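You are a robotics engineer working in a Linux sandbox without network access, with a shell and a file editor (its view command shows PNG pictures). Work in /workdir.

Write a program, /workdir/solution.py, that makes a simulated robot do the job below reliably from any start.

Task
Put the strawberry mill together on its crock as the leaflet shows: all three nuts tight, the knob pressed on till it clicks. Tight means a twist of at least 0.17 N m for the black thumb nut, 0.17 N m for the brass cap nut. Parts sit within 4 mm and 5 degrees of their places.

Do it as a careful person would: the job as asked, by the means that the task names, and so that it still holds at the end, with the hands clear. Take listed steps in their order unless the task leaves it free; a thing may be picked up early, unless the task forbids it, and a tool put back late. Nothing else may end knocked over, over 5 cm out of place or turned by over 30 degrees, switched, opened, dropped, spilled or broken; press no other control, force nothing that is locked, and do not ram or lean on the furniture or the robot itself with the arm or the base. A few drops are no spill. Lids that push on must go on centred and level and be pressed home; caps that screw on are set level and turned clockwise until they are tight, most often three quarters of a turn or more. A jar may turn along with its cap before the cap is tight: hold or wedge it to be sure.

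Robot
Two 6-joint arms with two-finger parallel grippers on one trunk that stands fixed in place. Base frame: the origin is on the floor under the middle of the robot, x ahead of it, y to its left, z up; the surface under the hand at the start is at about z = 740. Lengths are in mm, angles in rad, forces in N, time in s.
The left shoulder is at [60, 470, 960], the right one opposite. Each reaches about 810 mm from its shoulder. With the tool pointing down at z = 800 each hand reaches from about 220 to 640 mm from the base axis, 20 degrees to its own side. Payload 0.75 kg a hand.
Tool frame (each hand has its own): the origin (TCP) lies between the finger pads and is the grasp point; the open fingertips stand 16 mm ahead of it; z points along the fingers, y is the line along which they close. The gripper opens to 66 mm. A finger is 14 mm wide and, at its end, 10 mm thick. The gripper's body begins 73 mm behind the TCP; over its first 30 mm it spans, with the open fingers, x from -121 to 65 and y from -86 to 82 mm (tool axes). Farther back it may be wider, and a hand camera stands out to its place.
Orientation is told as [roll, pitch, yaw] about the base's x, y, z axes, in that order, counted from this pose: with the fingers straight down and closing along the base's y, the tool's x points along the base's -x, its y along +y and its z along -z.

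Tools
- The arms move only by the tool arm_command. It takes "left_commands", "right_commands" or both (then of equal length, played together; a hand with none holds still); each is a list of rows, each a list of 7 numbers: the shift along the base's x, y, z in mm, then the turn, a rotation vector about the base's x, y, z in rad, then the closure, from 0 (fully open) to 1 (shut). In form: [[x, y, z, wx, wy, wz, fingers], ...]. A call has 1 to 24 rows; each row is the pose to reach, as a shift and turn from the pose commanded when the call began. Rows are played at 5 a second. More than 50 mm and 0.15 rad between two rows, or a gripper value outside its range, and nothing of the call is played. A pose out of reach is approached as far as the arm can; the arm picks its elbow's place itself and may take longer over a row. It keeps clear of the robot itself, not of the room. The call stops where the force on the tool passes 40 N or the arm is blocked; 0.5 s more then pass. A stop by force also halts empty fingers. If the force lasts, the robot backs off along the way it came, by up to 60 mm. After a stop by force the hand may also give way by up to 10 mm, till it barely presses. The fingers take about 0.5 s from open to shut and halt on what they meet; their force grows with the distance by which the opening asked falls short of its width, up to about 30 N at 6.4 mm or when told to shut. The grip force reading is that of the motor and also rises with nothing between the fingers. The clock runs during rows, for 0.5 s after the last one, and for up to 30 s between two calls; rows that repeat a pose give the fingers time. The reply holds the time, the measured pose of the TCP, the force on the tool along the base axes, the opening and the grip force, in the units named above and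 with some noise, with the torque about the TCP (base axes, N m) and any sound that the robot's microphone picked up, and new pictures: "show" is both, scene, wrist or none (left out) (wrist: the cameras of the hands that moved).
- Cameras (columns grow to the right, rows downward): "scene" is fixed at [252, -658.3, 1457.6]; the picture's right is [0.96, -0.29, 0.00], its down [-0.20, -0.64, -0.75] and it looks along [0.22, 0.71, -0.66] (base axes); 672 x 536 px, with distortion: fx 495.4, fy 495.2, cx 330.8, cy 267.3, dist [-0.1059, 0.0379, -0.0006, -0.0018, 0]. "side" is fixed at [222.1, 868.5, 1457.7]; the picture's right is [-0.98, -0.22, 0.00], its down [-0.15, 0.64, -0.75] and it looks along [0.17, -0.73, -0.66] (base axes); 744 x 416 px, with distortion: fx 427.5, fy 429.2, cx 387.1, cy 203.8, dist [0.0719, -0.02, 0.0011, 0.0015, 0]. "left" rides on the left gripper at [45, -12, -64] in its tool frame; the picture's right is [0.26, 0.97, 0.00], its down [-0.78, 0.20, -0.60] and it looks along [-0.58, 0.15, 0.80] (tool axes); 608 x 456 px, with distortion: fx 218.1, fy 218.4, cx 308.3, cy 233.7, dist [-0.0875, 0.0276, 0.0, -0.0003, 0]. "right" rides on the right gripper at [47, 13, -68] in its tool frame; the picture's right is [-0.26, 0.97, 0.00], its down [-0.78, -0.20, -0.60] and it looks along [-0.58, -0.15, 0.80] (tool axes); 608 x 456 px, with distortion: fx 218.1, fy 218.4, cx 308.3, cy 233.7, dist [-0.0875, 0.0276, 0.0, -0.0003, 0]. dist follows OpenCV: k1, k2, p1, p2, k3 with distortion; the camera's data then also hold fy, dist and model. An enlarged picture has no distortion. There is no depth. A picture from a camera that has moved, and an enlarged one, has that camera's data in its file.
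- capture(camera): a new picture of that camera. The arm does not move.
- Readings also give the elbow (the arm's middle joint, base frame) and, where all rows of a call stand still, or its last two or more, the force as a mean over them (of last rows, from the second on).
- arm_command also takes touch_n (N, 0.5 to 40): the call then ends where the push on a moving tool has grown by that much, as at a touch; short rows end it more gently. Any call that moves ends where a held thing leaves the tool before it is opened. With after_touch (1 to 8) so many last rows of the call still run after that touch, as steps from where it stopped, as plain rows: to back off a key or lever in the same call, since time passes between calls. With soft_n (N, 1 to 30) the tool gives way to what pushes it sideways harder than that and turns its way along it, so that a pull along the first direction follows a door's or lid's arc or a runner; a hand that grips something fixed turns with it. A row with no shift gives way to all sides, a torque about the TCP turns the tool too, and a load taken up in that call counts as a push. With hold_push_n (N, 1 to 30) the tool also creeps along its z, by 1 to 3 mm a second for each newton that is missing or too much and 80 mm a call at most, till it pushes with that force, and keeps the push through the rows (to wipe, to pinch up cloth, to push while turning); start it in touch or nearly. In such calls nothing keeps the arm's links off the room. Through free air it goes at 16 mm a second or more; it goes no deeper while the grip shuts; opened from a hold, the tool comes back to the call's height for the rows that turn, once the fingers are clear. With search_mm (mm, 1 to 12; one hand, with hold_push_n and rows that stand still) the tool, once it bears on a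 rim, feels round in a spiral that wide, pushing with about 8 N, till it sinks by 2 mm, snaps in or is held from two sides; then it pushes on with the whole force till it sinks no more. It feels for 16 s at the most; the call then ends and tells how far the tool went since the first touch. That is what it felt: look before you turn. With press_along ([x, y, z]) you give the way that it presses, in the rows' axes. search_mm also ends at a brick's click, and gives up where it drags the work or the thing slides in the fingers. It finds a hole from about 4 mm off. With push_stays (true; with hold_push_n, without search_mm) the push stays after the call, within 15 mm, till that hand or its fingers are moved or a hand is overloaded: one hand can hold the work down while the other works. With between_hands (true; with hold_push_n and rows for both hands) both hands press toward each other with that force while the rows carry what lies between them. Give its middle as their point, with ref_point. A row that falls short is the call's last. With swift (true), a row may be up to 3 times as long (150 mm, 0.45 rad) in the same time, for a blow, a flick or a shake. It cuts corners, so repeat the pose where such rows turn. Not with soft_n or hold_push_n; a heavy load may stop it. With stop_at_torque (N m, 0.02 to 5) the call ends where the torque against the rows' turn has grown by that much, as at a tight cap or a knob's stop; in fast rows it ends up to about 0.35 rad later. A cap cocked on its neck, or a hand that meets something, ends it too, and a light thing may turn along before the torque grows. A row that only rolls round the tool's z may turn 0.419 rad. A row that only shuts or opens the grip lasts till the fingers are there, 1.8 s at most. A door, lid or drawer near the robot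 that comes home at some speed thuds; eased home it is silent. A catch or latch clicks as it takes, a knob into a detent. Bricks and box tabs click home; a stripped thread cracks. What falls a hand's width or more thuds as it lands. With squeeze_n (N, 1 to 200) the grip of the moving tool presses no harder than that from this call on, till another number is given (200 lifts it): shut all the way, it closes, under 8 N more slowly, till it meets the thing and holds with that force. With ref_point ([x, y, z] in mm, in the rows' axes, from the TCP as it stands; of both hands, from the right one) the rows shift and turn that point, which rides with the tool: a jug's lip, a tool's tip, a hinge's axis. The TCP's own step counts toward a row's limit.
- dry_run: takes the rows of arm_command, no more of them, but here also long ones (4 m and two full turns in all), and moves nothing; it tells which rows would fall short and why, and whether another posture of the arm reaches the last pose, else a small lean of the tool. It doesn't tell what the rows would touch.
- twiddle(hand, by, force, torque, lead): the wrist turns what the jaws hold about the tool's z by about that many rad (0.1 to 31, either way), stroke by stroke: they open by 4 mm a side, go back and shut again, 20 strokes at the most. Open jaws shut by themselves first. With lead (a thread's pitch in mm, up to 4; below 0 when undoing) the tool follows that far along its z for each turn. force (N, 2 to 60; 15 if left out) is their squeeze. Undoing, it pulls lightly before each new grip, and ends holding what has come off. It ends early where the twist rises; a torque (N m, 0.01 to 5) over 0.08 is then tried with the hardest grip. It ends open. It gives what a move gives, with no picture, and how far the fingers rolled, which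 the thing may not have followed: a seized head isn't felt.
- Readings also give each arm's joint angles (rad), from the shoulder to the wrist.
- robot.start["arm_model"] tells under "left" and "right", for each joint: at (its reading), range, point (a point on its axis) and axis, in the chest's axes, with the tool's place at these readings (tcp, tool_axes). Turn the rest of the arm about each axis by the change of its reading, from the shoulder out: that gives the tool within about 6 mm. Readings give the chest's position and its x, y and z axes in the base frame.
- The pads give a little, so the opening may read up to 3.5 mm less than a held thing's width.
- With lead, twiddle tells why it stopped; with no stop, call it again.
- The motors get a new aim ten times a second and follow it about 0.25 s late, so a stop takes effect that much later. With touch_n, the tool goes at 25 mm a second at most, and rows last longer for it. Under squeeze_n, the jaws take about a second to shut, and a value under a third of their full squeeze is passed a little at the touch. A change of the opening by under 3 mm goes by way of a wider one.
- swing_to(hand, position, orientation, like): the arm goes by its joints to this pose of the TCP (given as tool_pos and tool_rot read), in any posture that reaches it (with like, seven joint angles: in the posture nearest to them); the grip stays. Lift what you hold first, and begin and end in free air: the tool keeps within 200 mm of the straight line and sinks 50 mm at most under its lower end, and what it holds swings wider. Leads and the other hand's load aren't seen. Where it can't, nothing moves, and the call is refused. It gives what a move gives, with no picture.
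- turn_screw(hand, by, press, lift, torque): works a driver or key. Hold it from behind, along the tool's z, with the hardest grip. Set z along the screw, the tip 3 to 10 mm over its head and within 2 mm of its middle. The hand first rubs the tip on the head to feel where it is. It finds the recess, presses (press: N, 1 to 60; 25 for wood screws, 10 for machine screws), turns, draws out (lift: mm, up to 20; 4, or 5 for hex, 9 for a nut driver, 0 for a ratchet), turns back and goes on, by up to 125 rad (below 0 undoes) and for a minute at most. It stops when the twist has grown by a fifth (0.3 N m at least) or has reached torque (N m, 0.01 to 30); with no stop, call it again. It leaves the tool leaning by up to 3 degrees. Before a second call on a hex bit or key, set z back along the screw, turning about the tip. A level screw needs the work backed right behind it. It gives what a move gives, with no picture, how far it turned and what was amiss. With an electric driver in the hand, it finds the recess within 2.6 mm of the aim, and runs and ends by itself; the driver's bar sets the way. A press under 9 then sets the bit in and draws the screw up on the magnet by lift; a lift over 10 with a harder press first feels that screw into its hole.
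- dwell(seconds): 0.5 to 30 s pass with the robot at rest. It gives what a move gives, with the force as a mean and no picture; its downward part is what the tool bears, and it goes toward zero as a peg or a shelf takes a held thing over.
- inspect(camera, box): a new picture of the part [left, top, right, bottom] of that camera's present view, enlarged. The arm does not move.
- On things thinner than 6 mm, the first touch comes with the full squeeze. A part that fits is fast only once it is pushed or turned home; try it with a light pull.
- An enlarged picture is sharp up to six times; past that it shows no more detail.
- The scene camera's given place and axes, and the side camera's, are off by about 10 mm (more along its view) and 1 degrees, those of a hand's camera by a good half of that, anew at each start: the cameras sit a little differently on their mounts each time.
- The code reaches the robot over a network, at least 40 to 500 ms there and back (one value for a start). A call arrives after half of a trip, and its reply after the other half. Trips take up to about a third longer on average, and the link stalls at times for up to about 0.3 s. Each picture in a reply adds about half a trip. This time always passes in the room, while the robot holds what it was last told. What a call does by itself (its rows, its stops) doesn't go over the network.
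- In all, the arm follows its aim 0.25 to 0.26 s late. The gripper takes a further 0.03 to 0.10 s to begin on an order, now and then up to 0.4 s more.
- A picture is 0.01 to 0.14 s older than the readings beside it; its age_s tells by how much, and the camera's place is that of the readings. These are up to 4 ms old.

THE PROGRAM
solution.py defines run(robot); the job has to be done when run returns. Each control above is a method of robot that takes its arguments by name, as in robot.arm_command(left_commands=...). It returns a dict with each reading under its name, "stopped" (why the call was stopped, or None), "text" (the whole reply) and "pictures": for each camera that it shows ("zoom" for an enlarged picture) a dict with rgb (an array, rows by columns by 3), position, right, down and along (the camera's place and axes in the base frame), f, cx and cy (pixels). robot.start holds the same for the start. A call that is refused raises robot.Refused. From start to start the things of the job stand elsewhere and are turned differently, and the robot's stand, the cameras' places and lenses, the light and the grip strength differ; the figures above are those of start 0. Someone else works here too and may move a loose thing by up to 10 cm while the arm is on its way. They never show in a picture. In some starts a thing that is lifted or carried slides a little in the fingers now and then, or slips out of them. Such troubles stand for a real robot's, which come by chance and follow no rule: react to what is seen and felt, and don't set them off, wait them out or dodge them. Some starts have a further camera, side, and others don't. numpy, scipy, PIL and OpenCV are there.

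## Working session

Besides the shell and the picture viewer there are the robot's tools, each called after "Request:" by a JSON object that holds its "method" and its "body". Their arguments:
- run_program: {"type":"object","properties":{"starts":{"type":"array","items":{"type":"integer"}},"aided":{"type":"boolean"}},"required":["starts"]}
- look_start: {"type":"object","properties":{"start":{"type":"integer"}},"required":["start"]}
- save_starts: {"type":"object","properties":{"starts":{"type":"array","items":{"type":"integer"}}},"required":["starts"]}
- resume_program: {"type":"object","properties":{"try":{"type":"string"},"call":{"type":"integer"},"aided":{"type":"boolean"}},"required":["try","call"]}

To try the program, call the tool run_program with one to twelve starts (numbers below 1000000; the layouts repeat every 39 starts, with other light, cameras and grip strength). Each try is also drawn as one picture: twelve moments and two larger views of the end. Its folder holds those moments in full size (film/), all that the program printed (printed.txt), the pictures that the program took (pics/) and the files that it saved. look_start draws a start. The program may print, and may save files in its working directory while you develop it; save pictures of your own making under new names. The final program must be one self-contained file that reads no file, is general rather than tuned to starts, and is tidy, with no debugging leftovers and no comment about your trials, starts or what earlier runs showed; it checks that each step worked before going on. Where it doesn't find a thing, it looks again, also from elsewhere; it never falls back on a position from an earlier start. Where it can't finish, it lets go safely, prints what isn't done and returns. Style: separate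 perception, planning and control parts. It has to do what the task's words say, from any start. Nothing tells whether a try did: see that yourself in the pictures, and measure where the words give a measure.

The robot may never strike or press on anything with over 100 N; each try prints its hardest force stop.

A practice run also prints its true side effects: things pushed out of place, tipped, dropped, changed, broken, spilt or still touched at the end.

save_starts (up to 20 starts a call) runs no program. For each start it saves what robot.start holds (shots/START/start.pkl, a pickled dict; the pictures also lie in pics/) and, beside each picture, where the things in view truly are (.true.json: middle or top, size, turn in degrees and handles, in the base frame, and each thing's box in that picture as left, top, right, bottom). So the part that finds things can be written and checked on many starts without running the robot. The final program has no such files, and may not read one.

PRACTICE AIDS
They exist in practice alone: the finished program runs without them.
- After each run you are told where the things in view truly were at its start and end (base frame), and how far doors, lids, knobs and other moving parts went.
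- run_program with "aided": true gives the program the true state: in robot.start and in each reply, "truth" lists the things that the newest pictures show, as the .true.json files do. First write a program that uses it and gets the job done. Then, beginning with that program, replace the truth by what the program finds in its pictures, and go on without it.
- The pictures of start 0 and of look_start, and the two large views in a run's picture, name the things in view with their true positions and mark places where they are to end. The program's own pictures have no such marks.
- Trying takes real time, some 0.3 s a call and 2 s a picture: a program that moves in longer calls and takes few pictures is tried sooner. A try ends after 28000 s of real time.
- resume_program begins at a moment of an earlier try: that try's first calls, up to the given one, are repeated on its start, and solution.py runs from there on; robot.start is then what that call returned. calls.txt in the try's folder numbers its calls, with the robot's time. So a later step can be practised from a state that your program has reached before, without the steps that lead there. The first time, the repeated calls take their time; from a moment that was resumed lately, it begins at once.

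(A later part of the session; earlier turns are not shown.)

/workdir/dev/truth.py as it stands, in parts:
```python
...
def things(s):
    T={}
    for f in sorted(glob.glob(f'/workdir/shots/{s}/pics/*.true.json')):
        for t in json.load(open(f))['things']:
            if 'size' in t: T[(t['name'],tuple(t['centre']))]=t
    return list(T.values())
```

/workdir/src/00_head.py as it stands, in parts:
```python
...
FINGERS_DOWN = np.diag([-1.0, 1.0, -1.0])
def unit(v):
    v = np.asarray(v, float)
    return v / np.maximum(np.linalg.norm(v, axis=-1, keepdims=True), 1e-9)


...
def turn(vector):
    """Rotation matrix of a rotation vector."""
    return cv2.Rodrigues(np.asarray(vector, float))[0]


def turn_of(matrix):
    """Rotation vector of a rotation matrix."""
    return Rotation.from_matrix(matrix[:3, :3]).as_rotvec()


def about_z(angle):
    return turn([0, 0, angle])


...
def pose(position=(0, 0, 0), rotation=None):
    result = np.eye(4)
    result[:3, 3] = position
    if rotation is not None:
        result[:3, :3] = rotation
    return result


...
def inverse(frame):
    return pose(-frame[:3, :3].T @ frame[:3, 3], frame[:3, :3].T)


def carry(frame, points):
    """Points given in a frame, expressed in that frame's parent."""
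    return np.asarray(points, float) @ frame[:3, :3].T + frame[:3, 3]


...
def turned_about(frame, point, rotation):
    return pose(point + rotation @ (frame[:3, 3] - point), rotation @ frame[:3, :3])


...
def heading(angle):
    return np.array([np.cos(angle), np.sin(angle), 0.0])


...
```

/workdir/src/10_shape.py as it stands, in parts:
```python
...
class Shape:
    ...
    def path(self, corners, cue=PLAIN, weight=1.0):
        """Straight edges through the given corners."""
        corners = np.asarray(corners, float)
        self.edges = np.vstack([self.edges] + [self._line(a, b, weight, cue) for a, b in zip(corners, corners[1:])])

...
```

```bash
cd /workdir; cat dev/g1.py dev/g2.py dev/g3.py dev/ortho.py; cat dev/c1.py dev/c2.py; cat dev/f4.py; cat dev/truth.py dev/plan.py; ls start0/pics shots/0 shots/0/pics
```

```text
exec(open('/workdir/dev/geo.py').read())
L=pickle.load(open('runs/005_start0/log.pkl','rb'))
def hopper(p):
    s=Shape(1.5)
    s.ring(p['R'],p['H'],COOL,skip=lambda x,y:abs(y)<15); s.ring(p['ri'],p['H'],-COOL); s.ring(p['rl'],p['hl'],COOL); s.ring(p['rh'],p['hl'],-COOL)
    s.ring(p['R'],p['H']-p['ft'],skip=lambda x,y:abs(y)<15,weight=.3)
    s.ring(p['rb'],0,weight=.3); s.wall(p['rb'],0,p['rt'],p['H']-p['ft'],weight=.3)
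    for k in(1,-1):
        s.outline([(k*66,-k*p['w']),(k*p['L'],-k*p['w']),(k*p['L'],k*p['w']),(k*66,k*p['w'])],p['He'],COOL,closed=False)
        s.prism(rectangle(k*63,k*p['L'],-p['w'],p['w']),p['He']-3,p['He'])
        s.pin(p['sr'],p['He'],p['sh'],p['sc'],1,(k*p['sx'],0))
    s.lathe([(p['rh'],0),(p['rb'],0),(p['rt'],p['H']-p['ft']),(p['R'],p['H']-p['ft']),(p['R'],p['H']),(p['ri'],p['H']),(p['rl'],p['hl']),(p['rh'],p['hl'])])
    return s
p=dict(R=68,H=47,ri=57,rl=46,hl=3,rh=37,ft=3,rb=48,rt=60,w=14,L=100,He=47,sr=3,sh=63,sc=.8,sx=87)
V=[]
for i in(33,35,37):
    pic=Picture(L[i]['pic']); t=time.time(); s,F=locate(pic,hopper(p),tru(0,'mill hopper'),30,np.arange(-8,9,2)*DEG,1.5,4); print(s,time.time()-t); V.append([pic,F,[]])
fitparams(hopper,p,[k for k in p if k not in('R','H')],V,rounds=((4,1.5),(3,1),(2,.7),(1.5,.5),(1,.3),(.7,.2),(.6,.15)))
tile([draw(pic,[Body(hopper(p),F)],sc=1.2) for pic,F,_ in V],3)
pickle.dump((p,[v[1] for v in V]),open('dev/hop.pkl','wb'))
exec(open('/workdir/dev/geo.py').read())
exec(open('/workdir/dev/g1.py').read().split("p=dict(")[0].split("\n",1)[1])
p=dict(R=68,H=49,ri=57.7,rl=46.6,hl=3.2,rh=36.7,ft=3,rb=48,rt=60,w=13.2,L=100,He=49,sr=3,sh=63,sc=.9,sx=86)
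V=[]
for i in(33,35,37):
    pic=Picture(L[i]['pic']); s,F=locate(pic,hopper(p),tru(0,'mill hopper'),30,np.arange(-6,7,2)*DEG,1.,2.5,tilts=TILTS); print(s); V.append([pic,F,[]])
fitparams(hopper,p,[k for k in p if k not in('R','H')],V,rounds=((2,.7),(1.5,.5),(1,.3),(.7,.2),(.6,.15)))
for pic,F,_ in V: print(np.round(F[:3,3],1),np.round(turn_of(F@inverse(tru(0,'mill hopper')))/DEG,1))
ims=[draw(V[1][0],[Body(hopper(p),V[1][1])],sc=1.6)]
def crock(p):
    s=Shape(1.5);H=p['H']
    ear=lambda x,y:abs(y)<p['w']
    s.ring(p["R"],H,COOL,skip=ear); s.ring(p["R"]-p["c"],H,weight=.3); s.ring(p["ri"],H-p["dz"],-BRIGHT)
    s.wall(p['rb'],0,p['R'],H-2,weight=.3); s.ring(p['rb'],0,weight=.3)
    s.lathe([(0,0),(p['rb'],0),(p['R'],H-p['c']),(p['R']-p['c'],H),(p['ri'],H),(p['ri'],6),(0,6)])
    for k in(1,-1):
        s.outline([(k*68,-k*p['w']),(k*p['L'],-k*p['w']),(k*p['L'],k*p['w']),(k*68,k*p['w'])],p['He'],COOL,closed=False)
        s.prism(rectangle(k*66,k*p['L'],-p['w'],p['w']),p['He']-10,p['He'])
        for j in(1,-1):
            s.outline(rectangle(k*p['x0'],k*p['x1'],j*p['y0'],j*p['y1']),p['Hr'],weight=.7)
            s.prism(rectangle(k*p['x0'],k*p['x1'],j*p['y0'],j*p['y1']),p['He']-1,p['Hr'])
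    return s
p=dict(dz=2,R=69,H=104,c=2.5,ri=63,rb=66,w=20,L=102,He=103,x0=77,x1=100,y0=15,y1=19,Hr=111)
V=[]
for i in(21,23):
    pic=Picture(L[i]['pic']); s,F=locate(pic,crock(p),tru(0,'stoneware crock'),30,np.arange(-6,7,2)*DEG,1.,2.5,tilts=TILTS); print(s); V.append([pic,F,[]])
d=json.load(open('runs/004_start0/pics/006_zoom.json')); d['rgb']=cv2.imread('runs/004_start0/pics/006_zoom.png')[:,:,::-1].copy()
pic=Picture(d); s,F=locate(pic,crock(p),tru(0,'stoneware crock'),30,np.arange(-3,4,1)*DEG,1.,2.5); print(s); V.append([pic,F,[]])
fitparams(crock,p,[k for k in p if k not in('R','H')],V,rounds=((3,1),(2,.7),(1.5,.5),(1,.3),(.7,.2),(.6,.15)))
for pic,F,_ in V: print(np.round(F[:3,3],1),np.round(turn_of(F@inverse(tru(0,'stoneware crock')))/DEG,1))
tile(ims+[draw(pic,[Body(crock(p),F)],sc=1.6 if pic.width<650 else 1.35) for pic,F,_ in V],2)
exec(open('/workdir/dev/geo.py').read())
L=pickle.load(open('runs/005_start0/log.pkl','rb'))
ims=[]
def do(make,p,fixed,name,idx,extra=(),yaws=(0,),i=0,rounds=((1.5,.5),(1,.3),(.7,.2),(.6,.15),(.4,.1)),show=(0,),grain=.7):
    pics=[Picture(L[k]['pic']) for k in idx]+list(extra)
    for rep in range(2):
        V=[]
        for pic in pics:
            s,F=locate(pic,make(p),tru(0,name,i),25,yaws,grain,1.5,finest=.1,depths=np.arange(-18,19,3)); V.append([pic,F,[]]); print(round(s,2),end=' ')
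        fitparams(make,p,[k for k in p if k not in fixed],V,rounds=rounds)
    for pic,F,_ in V: print('   ',np.round(F[:3,3]-tru(0,name,i)[:3,3],1),np.round(turn_of(F@inverse(tru(0,name,i)))/DEG,1))
    for k in show: ims.append(draw(V[k][0],[Body(make(p),V[k][1])])[:456,:608])
    return V
def drum(p,top,side,hole=False):
    s=Shape(.5); R,H,c=p['R'],p['H'],p['c']
    s.ring(R-c,H,top); s.ring(R,H-p['cz'],side,.6); s.wall(R,0,R,H-c,side); s.ring(R,p['b'],side,.5)
    if hole: s.ring(p['rh'],H,DARK*0)
    s.lathe([(0,0),(R,0),(R,H-p['cz']),(R-c,H),(0,H)]); return s
print('nut');do(lambda p:drum(p,COOL,PLAIN,True),dict(R=12.5,H=14,c=.5,cz=.5,b=.5,rh=3.2),['R','H'],'black thumb nut',[11,13],show=(1,))
print('cap');do(lambda p:drum(p,PLAIN,PLAIN),dict(R=11.5,H=17,c=1.3,cz=1.3,b=.5),['R','H'],'brass cap nut',[15,17])
print('knob');do(lambda p:drum(p,PLAIN,PLAIN),dict(R=11,H=34,c=1.3,cz=1.3,b=.5),['R','H','b'],'red crank knob',[19])
def sieve(p):
    s=Shape(.8); s.ring(44,p['t'],COOL); s.ring(44,0,weight=.3); s.rod(44,0,p['t']); s.pin(p['r'],p['t'],p['h'],p['c']); return s
print('sieve');do(sieve,dict(t=3,r=5,h=21,c=1.5),['t'],'sieve disc',[29,31],show=(1,))
def bar(p):
    s=Shape(1.); s.outline(rectangle(-100,100,-p['w'],p['w']),6,RED); s.outline(rectangle(-100,100,-p['w'],p['w']),0,RED,.5)
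    s.ring(p['r'],6,-RED); [s.ring(p['r2'],6,-RED,at=(k*p['x'],0)) for k in(1,-1)]; s.prism(rectangle(-100,100,-13,13),0,6); return s
print('bar');do(bar,dict(w=13,r=6.5,r2=3.5,x=86),[],'red bridge bar',[0,1,2,3],yaws=np.arange(-6,7,1.5)*DEG,show=(3,),grain=1)
def paddle(p):
    s=Shape(.7)
    s.ring(p['rh'],p['hh']); s.wall(p['rh'],6,p['rh'],p['hh'],weight=.5); s.rod(p['rh'],0,p['hh'])
    s.wall(p['rs'],p['hh'],p['rs'],p['hs']); s.ring(p['rs'],p['hs'],weight=.5); s.rod(p['rs'],0,p['hs'])
    s.outline(hexagon(p['af'],p['ph']/20),p['hx']); s.prism(hexagon(p['af'],p['ph']/20),p['hs']-1,p['hx'])
    for x,y in hexagon(p['af'],p['ph']/20): s.path([(x,y,p['hs']),(x,y,p['hx'])])
    s.pin(p['rt'],p['hx'],p['H'],p['c'])
    for k in(0,np.pi):
        a=np.linspace(p['a0']/40,p['a1']/40,13)+k; t=np.linspace(0,1,13); z=p['z0']+np.maximum(0,(t-p['t0']/20)/(1-p['t0']/20))*(p['z1']-p['z0'])
        P=np.c_[42*np.cos(a),42*np.sin(a),z]
        s.path([P[0]*[.25,.25,1],*P,P[-1]*[.25,.25,1]],DARK)
    return s
print('paddle');V=do(paddle,dict(rh=10,hh=22,rs=6,hs=51,af=10,ph=0,hx=59,rt=3,H=67,c=.8,a0=0,a1=2.15*40,z0=3,z1=14,t0=8),['a0','z0'],'mill paddle',[25,27],extra=[loadz('runs/004_start0','007_zoom')],yaws=np.arange(0,180,4)*DEG,show=(0,1,2),rounds=((3,1),(2,.7),(1.5,.5),(1,.3),(.7,.2),(.5,.12)),grain=1.2)
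def crank(p):
    s=Shape(.6); w=p['w']; X=p['X']; c=p['c']
    o=[(p['x0']+c,-w),(X-p['d'],-w),(X-p['d']*.3,-w+p['d']*.3),(X,-w+p['d']),(X,w-p['d']),(X-p['d']*.3,w-p['d']*.3),(X-p['d'],w),(p['x0']+c,w),(p['x0']+c*.3,w-c*.3),(p['x0'],w-c),(p['x0'],-w+c),(p['x0']+c*.3,-w+c*.3)]
    o=[(x,y*(1+(p['w2']/w-1)*(x-p['x0'])/(X-p['x0']))) for x,y in o]
    s.outline(o,p['t'],COOL); s.outline(o,0,weight=.3); s.prism(o,0,p['t'])
    s.outline([(x+p['hx'],y) for x,y in hexagon(p['af'],p['ph']/20)],p['t'])
    s.pin(p['r'],p['t'],p['H'],p['pc'],1,(p['px'],0)); return s
print('crank');do(crank,dict(w=12,w2=10,X=37.5,x0=-37.5,c=6,d=8,t=8,hx=-25,af=11,ph=0,r=4,H=26,pc=1.2,px=27),['X','x0'],'mill crank',[5,7,9],extra=[loadz('runs/004_start0','008_zoom')],yaws=np.arange(-6,7,2)*DEG,show=(0,2,3))
tile(ims,4)
import pickle,numpy as np,cv2
exec(open('/workdir/src/00_head.py').read())
def campose(p): return pose(p['position'],np.c_[p['right'],p['down'],p['along']])
def proj(p,C,X):
    c=carry(inverse(C),X); x=c[...,0]/c[...,2];y=c[...,1]/c[...,2]
    if 'dist' in p:
        k1,k2,p1,p2,_=p['dist']; r2=x*x+y*y;k=1+k1*r2+k2*r2*r2
        x,y=x*k+2*p1*x*y+p2*(r2+2*x*x),y*k+p1*(r2+2*y*y)+2*p2*x*y
    return np.stack([p['f']*x+p['cx'],p.get('fy',p['f'])*y+p['cy']],-1)
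def ortho(p,C,F,x0,x1,y0,y1,s,tick=5):
    "picture of the plane z=0 of frame F; x right, y up"
    X,Y=np.meshgrid(np.arange(x0,x1,1/s),np.arange(y1,y0,-1/s))
    uv=proj(p,C,carry(F,np.stack([X,Y,0*X],-1))).astype(np.float32)
    im=cv2.remap(p['rgb'][:,:,::-1],uv[...,0],uv[...,1],cv2.INTER_CUBIC)
    im=(255*(im/255.)**0.7).astype(np.uint8)
    for x in range(int(np.ceil(x0/tick))*tick,int(x1)+1,tick):
        for y in range(int(np.ceil(y0/tick))*tick,int(y1)+1,tick):
            cv2.circle(im,(int(round((x-x0)*s)),int(round((y1-y)*s))),1,(0,255,0) if x and y else (0,0,255),-1)
        if x%(2*tick)==0: cv2.putText(im,str(x),(int((x-x0)*s)-8,10),0,0.35,(255,255,0))
    for y in range(int(np.ceil(y0/tick))*tick,int(y1)+1,tick):
        if y%(2*tick)==0: cv2.putText(im,str(y),(0,int((y1-y)*s)+3),0,0.35,(255,255,0))
    return im
def tile(ims,cols,out='/workdir/view/a.png'):
    h=max(i.shape[0] for i in ims);w=max(i.shape[1] for i in ims)
    W=np.zeros((h*((len(ims)+cols-1)//cols),w*cols,3),np.uint8)
    for k,i in enumerate(ims): W[(k//cols)*h:(k//cols)*h+i.shape[0],(k%cols)*w:(k%cols)*w+i.shape[1]]=i
    cv2.imwrite(out,W)
exec(open('/workdir/dev/geo.py').read())
L=pickle.load(open('runs/006_start0/log.pkl','rb'))
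for i in(72,74,76,78): s=L[i]['st']; print(s['left_tool_pos'],s['left_tool_rot'],s['left_joint angles'],s['stopped'])
exec(open('/workdir/dev/g1.py').read().split("p=dict(")[0].split("\n",2)[2])
H=hopper(dict(R=68,H=49,ri=57.7,rl=46.65,hl=2.9,rh=36.8,ft=3.8,rb=48.7,rt=61,w=13.3,L=99.8,He=48.6,sr=2.9,sh=62.8,sc=.9,sx=86))
B=Shape(1.); B.outline(rectangle(-100,100,-13,13),6,RED); B.outline(rectangle(-100,100,-13,13),0,RED,.5)
B.ring(6.3,6,-RED); [B.ring(3.5,6,-RED,at=(k*86.3,0)) for k in(1,-1)]; B.prism(rectangle(-100,100,-13,13),0,6)
out=[]
for i,e in enumerate(L):
    if e['tag']!='cal': continue
    pic=Picture(e['pic']); r=e['cam']=='right'
    F0=tru(0,'red bridge bar' if r else 'mill hopper')
    G=turned_about(F0,pic.eye,turn(np.array([4.5,1,-5.3] if r else [-1,-2,1.2])*DEG))
    s,F=locate(pic,B if r else H,G,30,np.arange(-4,5,2)*DEG,1,3,depths=np.arange(-16,17,8),tilts=TILTS,keep=6)
    C=F0@inverse(F)@pic.told
    n=len(visible_edges(pic,[Body(B if r else H,F)],limit=5000))
    out.append((e['cam'],s,n,pic.told,C,e['st'],F)); q=e['st'][e['cam']+'_joint angles']
    print(i,round(s,2),n,np.round(C[:3,3]-pic.told[:3,3],1),np.round(turn_of(C@inverse(pic.told))/DEG,1),np.round(q,2))
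pickle.dump(out,open('dev/cal.pkl','wb'))
exec(open('/workdir/dev/geo.py').read())
out=pickle.load(open('dev/cal.pkl','rb')); AM=pickle.load(open('shots/0/start.pkl','rb'))['arm_model']
J=[0,1,3,4,5,6]
def chain(m,q):
    T=np.eye(4); ax=[];pt=[]
    for j in J:
        a=unit(m['axis'][j]);p=np.array(m['point'][j])+[0,0,960]
        ax.append(T[:3,:3]@a); pt.append(carry(T,p))
        T=T@turned_about(np.eye(4),p,turn(a*(q[j]-m['at'][j])))
    return T@pose(np.array(m['tcp'])+[0,0,960],Rotation.from_matrix(np.array(m['tool_axes']).T).as_matrix()),np.array(ax),np.array(pt)
for side in('left','right'):
    D=[o for o in out if o[0]==side]; m=AM[side]
    for o in D[:4]:
        T,_,_=chain(m,o[5][side+'_joint angles']); Rr=Rotation.from_euler('xyz',o[5][side+'_tool_rot']).as_matrix()@FINGERS_DOWN
        M=inverse(pose(o[5][side+'_tool_pos'],Rr))@o[3]
        print(np.round(T[:3,3]-o[5][side+'_tool_pos'],1),np.round(turn_of(T[:3,:3]@Rr.T)/DEG,2),np.round(M[:3,3],2),np.round(turn_of(M)/DEG,2))
    for use in(['off','cam','obj'],['off','cam','obj','sag'],['off','cam','obj','sag','base']):
        def model(x,o):
            q=np.array(o[5][side+'_joint angles']); T0,ax,pt=chain(m,q)
            g=[np.cross(T0[:3,3]-150*T0[:3,2]-pt[j],[0,0,-1])@ax[j]/400 for j in range(6)]
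            q2=q.copy(); q2[J]+=(x[:6]+('sag' in use)*x[18:24]*g)*DEG
            T,_,_=chain(m,q2)
            return move_about(pt[1],('base' in use)*x[24:30]*[1,1,1,DEG,DEG,DEG])@T@inverse(T0)@o[3]@pose(x[6:9],turn(x[9:12]*DEG))
        def res(x,raw=False):
            r=[]
            for o in D:
                F0=tru(0,'mill hopper' if side=='left' else 'red bridge bar')@pose(x[12:15],turn(x[15:18]*DEG))
                Fm=model(x,o)@inverse(o[3])@o[6]
                E=inverse(F0)@Fm
                r.append(np.r_[carry(E,[0,0,30*(side=='left')])-[0,0,30*(side=='left')],turn_of(E)/DEG*3*np.array([1 if side=='left' else .02,1,1])])
            r=np.array(r)
            return r if raw else np.r_[r.ravel(),x[:6]/5,x[6:9]/10,x[9:12]/1,x[12:18]/[.3,.3,.3,.01,.01,.3],x[18:24]/3,x[24:]/[3,3,3,1,1,1]]
        o=least_squares(res,np.zeros(30),loss='soft_l1'); x=o.x
        r=res(x,True); print(side,use,'rms',np.round(r.std(0)/[1,1,1,3,3,3],2)); print('  off',np.round(x[:6],2),'cam',np.round(x[6:12],2),'sag',np.round(x[18:24],2),'base',np.round(x[24:],2))
exec(open('/workdir/dev/f2.py').read().split("pic=Picture(L[58]")[0].replace('print(','(lambda *a:0)('))
names='w yA t xC yC xCo yCo xG yG xD zD xE xW'.split()
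p0=np.array([4,0,.3,13.7,5.4,14,21,-20.6,6.3,-2,-1,-20.8,10.]); 
def lines(p):
    w,yA,t,xC,yC,xCo,yCo,xG,yG,xD,zD,xE,xW=p
    A=np.array([w,yA,16]);B=np.array([-w,yA,16]);Cc=np.array([xC,yC,-35]);Co=np.array([xCo,yCo,-35]);G=np.array([xG,yG,-55])
    return [(A,B,.1,.9),(A+[0,t,0],Co,.03,.6),(B,G,.03,.8),(A,Cc,.03,.8)]
def pts(p,g):
    P=[];T=[];K=[]
    for s in(1,-1):
        for k,(a,b,t0,t1) in enumerate(lines(p)):
            t=np.linspace(t0,t1,8 if k==0 else 30)[:,None]; q=(a+t*(b-a)+[0,g/2,0])*[1,s,1]; P.append(q);T.append(np.tile(unit((b-a)*[1,s,1]),(len(q),1)));K+=[k]*len(q)
    return np.vstack(P),np.vstack(T),np.array(K)
E_=[e for e in L if e['tag']=='fing' and e['st'][e['cam']+'_finger_gap']>5]
gaps={66:66.,33:33.,10:9.9}
G=[min(gaps.values(),key=lambda g:abs(g-e['st'][e['cam']+'_finger_gap'])) for e in E_]
pics=[Picture(e['pic']) for e in E_]
x=np.r_[p0,-6.8,0,3,0,0,0,-3.4,0,0,0,0,0]
def cam(x,side): o=13+6*(side=='right'); return pose(C[side][:3,3]+x[o:o+3],turn(x[o+3:o+6]*DEG)@C[side][:3,:3])
# right: start from tip corners
pr=Picture(L[30]['pic'])
def f(d):
    x[19:22]=d; pr.frame=cam(x,'right'); return np.r_[pr.project([4,-33,16])-(246.5,207),pr.project([4,33,16])-(397,168)]
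print(least_squares(f,[0,0,0.]).x)
for reach in(6,4,3,2,1.5,1.5):
    data=[]
    for e,g,pic in zip(E_,G,pics):
        pic.frame=cam(x,e['cam']); P,T,K=pts(x[:13],g); px,n=pixel_normals(pic,np.c_[P,T]); z=pic.focal[0]/218
        off,cl=edges_across(pic,px,n,np.zeros(len(P)),reach*z,.9); near=cl*np.exp(-.5*(off/(reach*z/2))**2); k=near.argmax(1); i=np.arange(len(k))
        ok=(near[i,k]>.25)&pic.shows(px,4); data.append((ok,px+n*off[i,k][:,None],n))
    def res(x):
        r=[(x[:13]-p0)/np.array([3,1,1,3,3,.3,5,3,3,1,1,1,1]),x[16:19]/.1,x[22:25]/.2]
        for e,g,pic,(ok,tg,n) in zip(E_,G,pics,data):
            pic.frame=cam(x,e['cam']); P,_,_=pts(x[:13],g); r.append(np.sum((pic.project(P[ok])-tg[ok])*n[ok],1))
        return np.concatenate(r)
    o=least_squares(res,x,loss='cauchy',f_scale=.5); x=o.x
print(dict(zip(names,x[:13].round(2))),x[13:19].round(2),x[19:].round(2),np.median(abs(o.fun)))
ims=[]
for e,g,pic in zip(E_,G,pics):
    if e['kind']!='zoom' or g<20: continue
    pic.frame=cam(x,e['cam']); im=(255*(pic.rgb[:,:,::-1]/255.)**0.5).astype(np.uint8)
    for u,v in pic.project(pts(x[:13],g)[0]): cv2.circle(im,(int(round(u)),int(round(v))),1,(0,255,0),-1)
    ims.append(im[60:400])
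tile(ims,2)
import json,glob,pickle
import numpy as np
def things(s):
    T={}
    for f in sorted(glob.glob(f'/workdir/shots/{s}/pics/*.true.json')):
        for t in json.load(open(f))['things']:
            if 'size' in t: T[(t['name'],tuple(t['centre']))]=t
    return list(T.values())
import sys; sys.path.insert(0,'/workdir/dev')
from truth import *
import cv2
col={'stoneware crock':(200,220,230),'mill hopper':(130,130,130),'sieve disc':(170,170,170),'mill paddle':(30,30,30),'red bridge bar':(0,0,220),'mill crank':(255,120,0),'black thumb nut':(0,0,0),'brass cap nut':(0,160,255),'red crank knob':(200,0,200),'yellow hopper tray':(120,230,230),'yellow crank tray':(120,230,230),'mill leaflet':(0,200,0)}
sc=0.36
tiles=[]
for s in range(28):
    im=np.full((int(640*sc),int(1400*sc),3),255,np.uint8)
    P=lambda x,y:(int((750-y)*sc),int((820-x)*sc))
    for sy in (470,-470): cv2.circle(im,P(60,sy),int(590*sc),(0,180,0),1)
    for t in sorted(things(s),key=lambda t:'tray' not in t['name']):
        x,y,z=t['centre'];a=np.radians(t.get('yaw',0));L,W,_=t['size']
        if t['name'] not in col: print(t['name']); continue
        if t['name'] in('stoneware crock','mill hopper'):
            cv2.circle(im,P(x,y),int(68*sc),col[t['name']],-1); W=36
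        if abs(L-W)<1: cv2.circle(im,P(x,y),int(L/2*sc),col[t['name']],-1); continue
        pts=[P(x+u*L/2*np.cos(a)-v*W/2*np.sin(a),y+u*L/2*np.sin(a)+v*W/2*np.cos(a)) for u,v in((1,1),(1,-1),(-1,-1),(-1,1))]
        cv2.fillPoly(im,[np.array(pts)],col[t['name']])
    cv2.putText(im,str(s),(5,20),0,0.7,(0,0,0),2); cv2.rectangle(im,(0,0),(im.shape[1]-1,im.shape[0]-1),(0,0,0))
    tiles.append(im)
cv2.imwrite('/workdir/view/a.png',np.vstack([np.hstack(tiles[i:i+4]) for i in range(0,28,4)]))
shots/0:
pics
start.pkl

shots/0/pics:
000_left.json
000_left.png
000_left.true.json
000_right.json
000_right.png
000_right.true.json
000_scene.json
000_scene.png
000_scene.true.json
000_side.json
000_side.png
000_side.true.json

start0/pics:
000_left.json
000_left.png
000_right.json
000_right.png
000_scene.json
000_scene.png
000_side.json
000_side.png
```

View /workdir/start0/pics/000_scene.png

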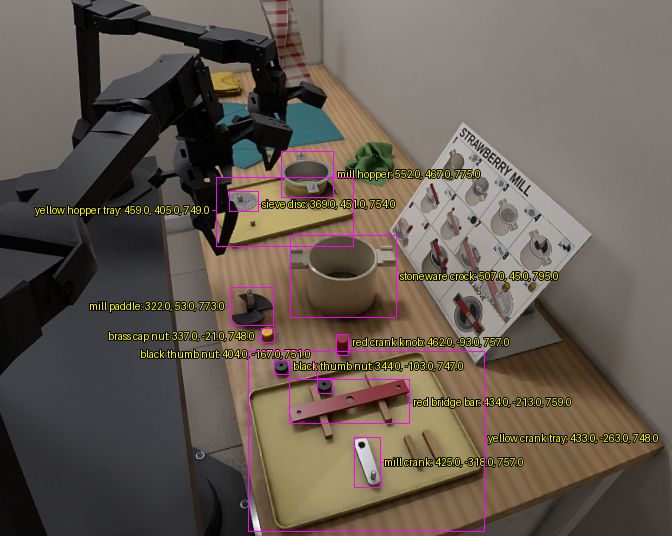

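View /workdir/start0/pics/000_left.png

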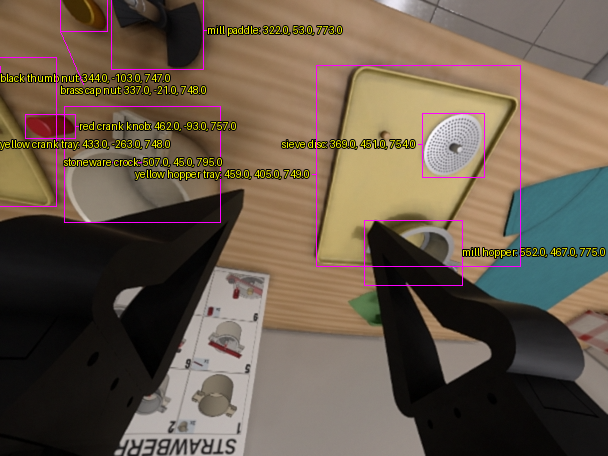

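```bash
cd /workdir; python dev/plan.py >/dev/null; python - <<'E'
import sys; sys.path.insert(0,'/workdir/dev')
from truth import *
for s in range(28):
    T=things(s); c=[t for t in T if t['name']=='stoneware crock'][0]
    x,y,_=c['centre']; a=np.radians(c['yaw'])
    out=[]
    for sy in(470,-470):
        d=[np.hypot(x+k*86*np.cos(a)-60,y+k*86*np.sin(a)-sy) for k in(-1,0,1)]
        out.append(np.round(sorted(d)).astype(int).tolist())
    l=[t for t in T if t['name']=='mill leaflet']
    print(s,x,y,c['yaw'],'L',out[0],'R',out[1], l[0]['centre'] if l else None, l[0]['yaw'] if l else None)
E
python - <<'E'
import pickle,pprint
s=pickle.load(open('/workdir/shots/0/start.pkl','rb')); pprint.pprint(s['arm_model']); print(s['text'])
E
```

```text
0 507.0 45.0 165.0 L [543, 617, 694] R [649, 682, 724] None None
1 573.0 48.0 -13.0 L [589, 664, 742] R [688, 729, 778] None None
2 545.0 156.0 105.0 L [517, 578, 644] R [743, 792, 847] None None
3 402.0 -48.0 46.0 L [608, 621, 645] R [458, 543, 629] None None
4 504.0 98.0 93.0 L [524, 579, 641] R [658, 721, 788] None None
5 421.0 132.0 130.0 L [409, 495, 580] R [679, 702, 735] [749.0, 82.0, 873.0] -88.0
6 505.0 -32.0 -122.0 L [652, 671, 700] R [541, 624, 708] None None
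7 472.0 14.0 94.0 L [549, 615, 684] R [577, 636, 700] None None
8 548.0 -36.0 -29.0 L [621, 703, 786] R [630, 653, 686] None None
9 424.0 68.0 160.0 L [468, 542, 620] R [634, 650, 676] None None
10 557.0 0.0 -1.0 L [623, 684, 750] R [625, 684, 748] None None
11 505.0 28.0 89.0 L [571, 627, 690] R [605, 668, 735] None None
12 369.0 162.0 -92.0 L [383, 436, 499] R [626, 703, 783] [755.0, 72.0, 873.0] -88.0
13 493.0 13.0 145.0 L [546, 630, 714] R [644, 649, 664] [739.0, 15.0, 873.0] -88.0
14 556.0 -97.0 0.0 L [700, 753, 813] R [554, 621, 691] None None
15 365.0 -41.0 174.0 L [548, 595, 650] R [490, 526, 574] None None
16 608.0 -47.0 -167.0 L [709, 753, 804] R [615, 692, 771] None None
17 546.0 35.0 16.0 L [611, 652, 702] R [628, 701, 776] None None
18 430.0 160.0 -23.0 L [401, 483, 566] R [725, 731, 747] None None
19 463.0 19.0 -179.0 L [552, 605, 664] R [582, 634, 693] None None
20 556.0 -18.0 -165.0 L [656, 696, 743] R [596, 671, 748] None None
21 374.0 60.0 94.0 L [447, 516, 590] R [547, 616, 689] None None
22 458.0 56.0 -56.0 L [490, 574, 659] R [637, 660, 692] None None
23 517.0 172.0 28.0 L [510, 546, 592] R [712, 788, 866] None None
24 480.0 36.0 11.0 L [562, 604, 655] R [594, 658, 726] None None
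25 559.0 -9.0 -8.0 L [624, 692, 763] R [628, 679, 737] None None
26 529.0 15.0 2.0 L [597, 653, 716] R [616, 675, 739] None None
27 396.0 -44.0 143.0 L [534, 614, 696] R [543, 547, 551] None None
{'left': {'at': [0.63303, 0.26634, 0.0, 1.4481, -0.00017, 1.4488, 0.62971],
          'axis': [[0.0, 0.0, -1.0],
                   [0.5916, 0.8063, 0.0],
                   [0.0, 0.0, 0.0],
                   [0.5916, 0.8063, 0.0],
                   [-0.798, 0.5855, 0.1431],
                   [0.5916, 0.8062, 0.0002],
                   [0.0172, -0.013, 0.9998]],
          'point': [[60.0, 470.0, -48.1],
                    [60.0, 470.0, 0.0],
                    [60.0, 470.0, 0.0],
                    [170.0, 389.3, 273.7],
                    [329.6, 272.2, 245.1],
                    [409.4, 213.7, 230.8],
                    [407.6, 215.0, 126.1]],
          'range': [[-3.05433, 3.05433],
                    [-1.81514, 1.22173],
                    [0.0, 0.0],
                    [0.03491, 3.10669],
                    [-3.05433, 3.05433],
                    [-1.8326, 2.19911],
                    [-3.05433, 3.05433]],
          'slides': [False, False, False, False, False, False, False],
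          'tcp': [406.0, 216.3, 31.1],
          'tool_axes': [[-0.9999, 0.0024, 0.0165],
                        [0.0026, 0.9999, 0.0129],
                        [-0.0165, 0.013, -0.9998]]},
 'right': {'at': [1.04702, 0.20543, 0.0, 1.25751, 0.00279, 1.70117, 1.04231],
           'axis': [[0.0, 0.0, 1.0],
                    [-0.8659, 0.5002, 0.0],
                    [0.0, 0.0, 0.0],
                    [-0.8659, 0.5002, 0.0],
                    [0.4973, 0.8609, 0.1076],
                    [-0.8661, 0.4999, 0.0028],
                    [-0.0137, -0.0181, -0.9997]],
           'point': [[60.0, -470.0, -48.0],
                     [60.0, -470.0, 0.0],
                     [60.0, -470.0, 0.0],
                     [119.8, -366.5, 281.5],
                     [219.2, -194.3, 303.1],
                     [269.0, -108.3, 313.8],
                     [267.5, -110.1, 209.1]],
           'range': [[-3.05433, 3.05433],
                     [-1.81514, 1.22173],
                     [0.0, 0.0],
                     [0.03491, 3.10669],
                     [-3.05433, 3.05433],
                     [-1.8326, 2.19911],
                     [-3.05433, 3.05433]],
           'slides': [False, False, False, False, False, False, False],
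           'tcp': [266.3, -111.9, 114.1],
           'tool_axes': [[-0.9999, -0.0041, 0.013],
                         [-0.0044, 0.9998, -0.0181],
                         [-0.0129, -0.0181, -0.9998]]}}
time: 0.0
left_tool_pos: [406.0, 216.3, 991.0]
left_tool_rot: [0.012, 0.015, -0.002]
left_contact_force: [-1.0, 0.2, 0.1]
left_ft_torque: [-0.02, -0.02, 0.0]
left_finger_gap: 65.7
left_finger_force: 0.1
left_joint angles: [0.634, 0.267, 0.0, 1.449, 0.0, 1.449, 0.63]
left_elbow: [170.7, 389.6, 1234.9]
right_tool_pos: [266.1, -112.0, 1074.1]
right_tool_rot: [-0.017, 0.012, 0.004]
right_contact_force: [-0.1, 0.3, 0.0]
right_ft_torque: [-0.02, -0.01, 0.0]
right_finger_gap: 66.4
right_finger_force: 0.0
right_joint angles: [1.047, 0.206, 0.0, 1.257, 0.003, 1.702, 1.042]
right_elbow: [122.8, -367.3, 1242.2]
chest position: [-0.1, -0.1, 960.0]
chest axes: [[1.0, 0.0, 0.0], [0.0, 1.0, 0.0], [0.0, 0.0, 1.0]]
```

View /workdir/view/a.png

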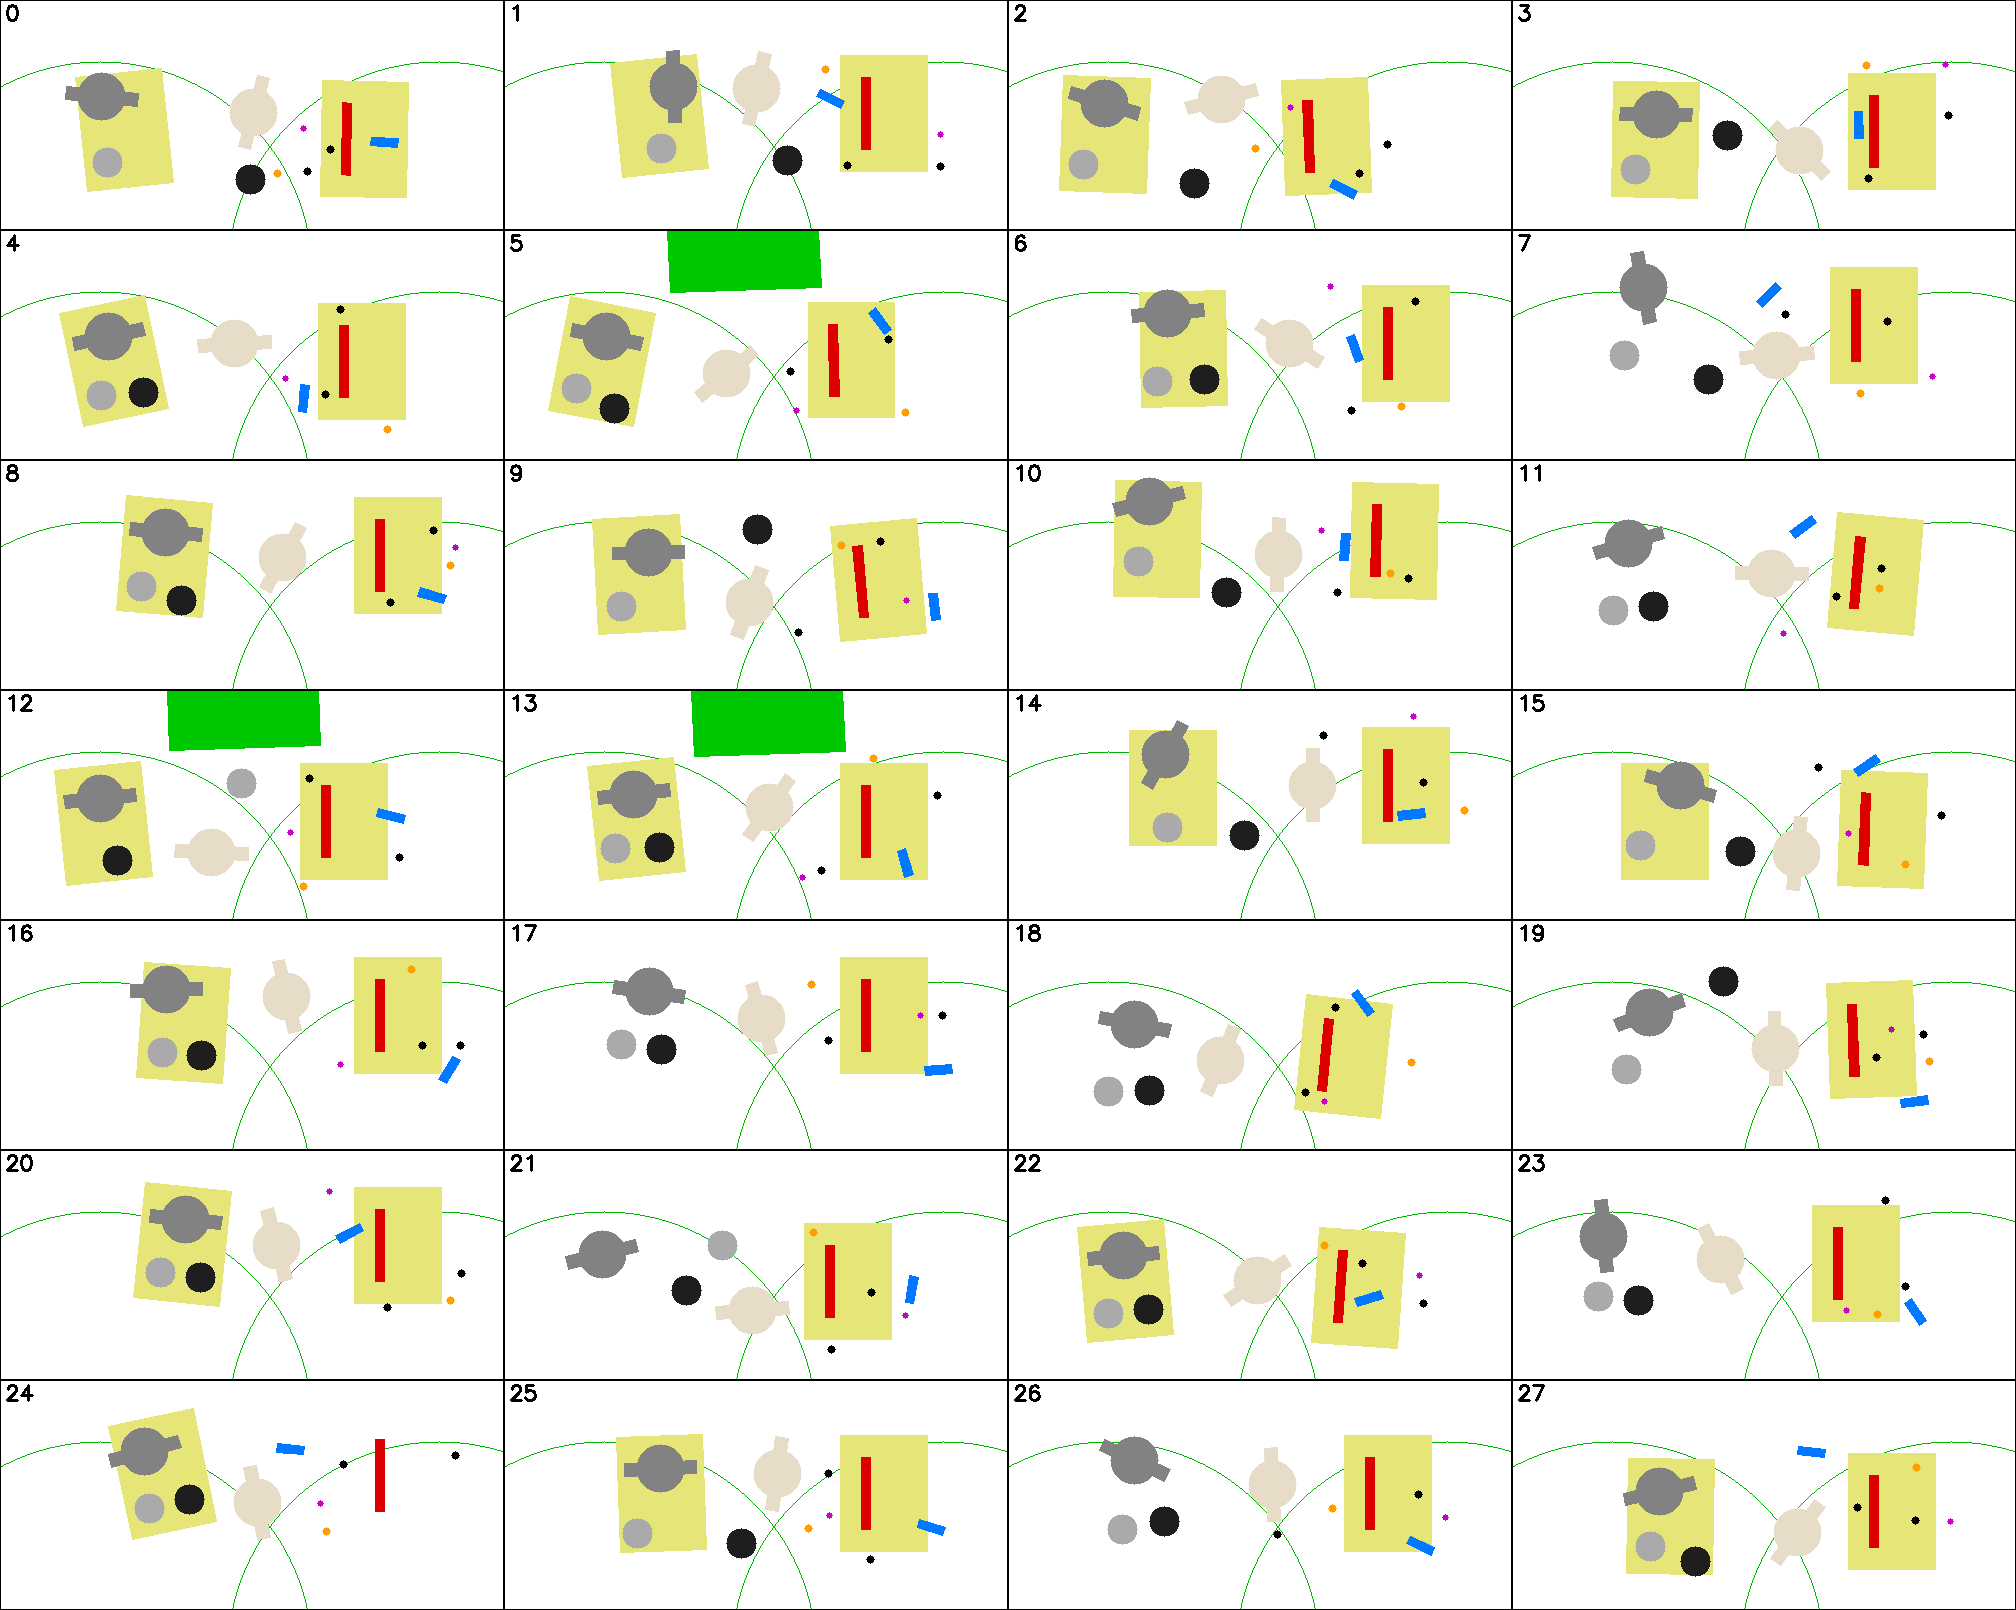

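```bash
cd /workdir; cat > dev/x3.py <<'E'
import pickle, numpy as np, cv2
from scipy.spatial.transform import Rotation
exec(open('/workdir/src/00_head.py').read()) if False else None
E
cat src/00_head.py > solution.py; cat >> solution.py <<'E'
import pickle
J=[0,1,3,4,5,6]
class Kin:
    def __init__(s,m,chest):
        s.ax=unit(np.array(m['axis'])[J]); s.pt=np.array(m['point'])[J]+chest; s.at=np.array(m['at'])[J]
        s.tool=pose(np.array(m['tcp'])+chest,Rotation.from_matrix(np.array(m['tool_axes']).T).as_matrix())
    def fk(s,q):
        T=np.eye(4);ax=[];pt=[]
        for a,p,d in zip(s.ax,s.pt,q-s.at):
            ax.append(T[:3,:3]@a);pt.append(carry(T,p));T=T@turned_about(np.eye(4),p,turn(a*d))
        T=T@s.tool;ax=np.array(ax);pt=np.array(pt)
        return T,np.c_[np.cross(ax,T[:3,3]-pt),ax].T
    def ik(s,G,q):
        q=q.copy()
        for i in range(40):
            T,Jm=s.fk(q);e=np.r_[G[:3,3]-T[:3,3],turn_of(G@inverse(T))];d=np.linalg.solve(Jm,e);q+=d*min(1,.3/max(abs(d).max(),1e-9))
            if abs(d).max()<1e-7:break
        return q
def run(robot):
    rng=np.random.default_rng(0);LOG=[]
    for side,sg in(('right',-1),('left',1)):
        K=Kin(robot.start['arm_model'][side],np.array([0,0,960.]))
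        q=np.array(robot.start[side+'_joint angles'])[J]
        for dist,z,lean in((570,880,0),(420,820,0),(650,880,.35)):
            az=-sg*(.75 if z>850 else .1)
            G=pose(np.array([60,470*sg,z])+dist*heading(az),about_z(az)@turn([0,-lean,0])@FINGERS_DOWN)
            if z>850: G[2,3]+=30
            r=robot.swing_to(hand=side,position=G[:3,3].tolist(),orientation=Rotation.from_matrix(G[:3,:3]@FINGERS_DOWN).as_euler('xyz').tolist())
            q=K.ik(G,np.array(r[side+'_joint angles'])[J]);q0=q.copy()
            def rec(tag,r): LOG.append(dict(side=side,tag=tag,q=q.copy(),G=G.copy(),r={k:v for k,v in r.items() if k not in('pictures','truth')}))
            rec('swing',r); print(r['text'])
            for k in range(2): rec('dwell',robot.dwell(seconds=1+3*k))
            for i in range(26):
                step=rng.normal(size=6)*np.array([.006,.008,.012,.02,.02,.02])*(1 if i%3 else 2)-.25*(q-q0)
                q=q+step;G2,_=K.fk(q)
                row=[*(G2[:3,3]-G[:3,3]),*turn_of(G2@inverse(G)),0]
                n=2
                rows=[[float(v*(k+1)/n) for v in row] for k in range(n)]
                r=robot.arm_command(**{side+'_commands':rows});G=G2;rec('move',r)
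                if i%6==5: rec('dwell',robot.dwell(seconds=1))
        G=pose([300,300*sg,1000],FINGERS_DOWN)
        robot.swing_to(hand=side,position=G[:3,3].tolist(),orientation=[0,0,0])
    pickle.dump(LOG,open('fr.pkl','wb'))
E
cp solution.py dev/x3_full.py; rm dev/x3.py
```

```text
(no output)
```

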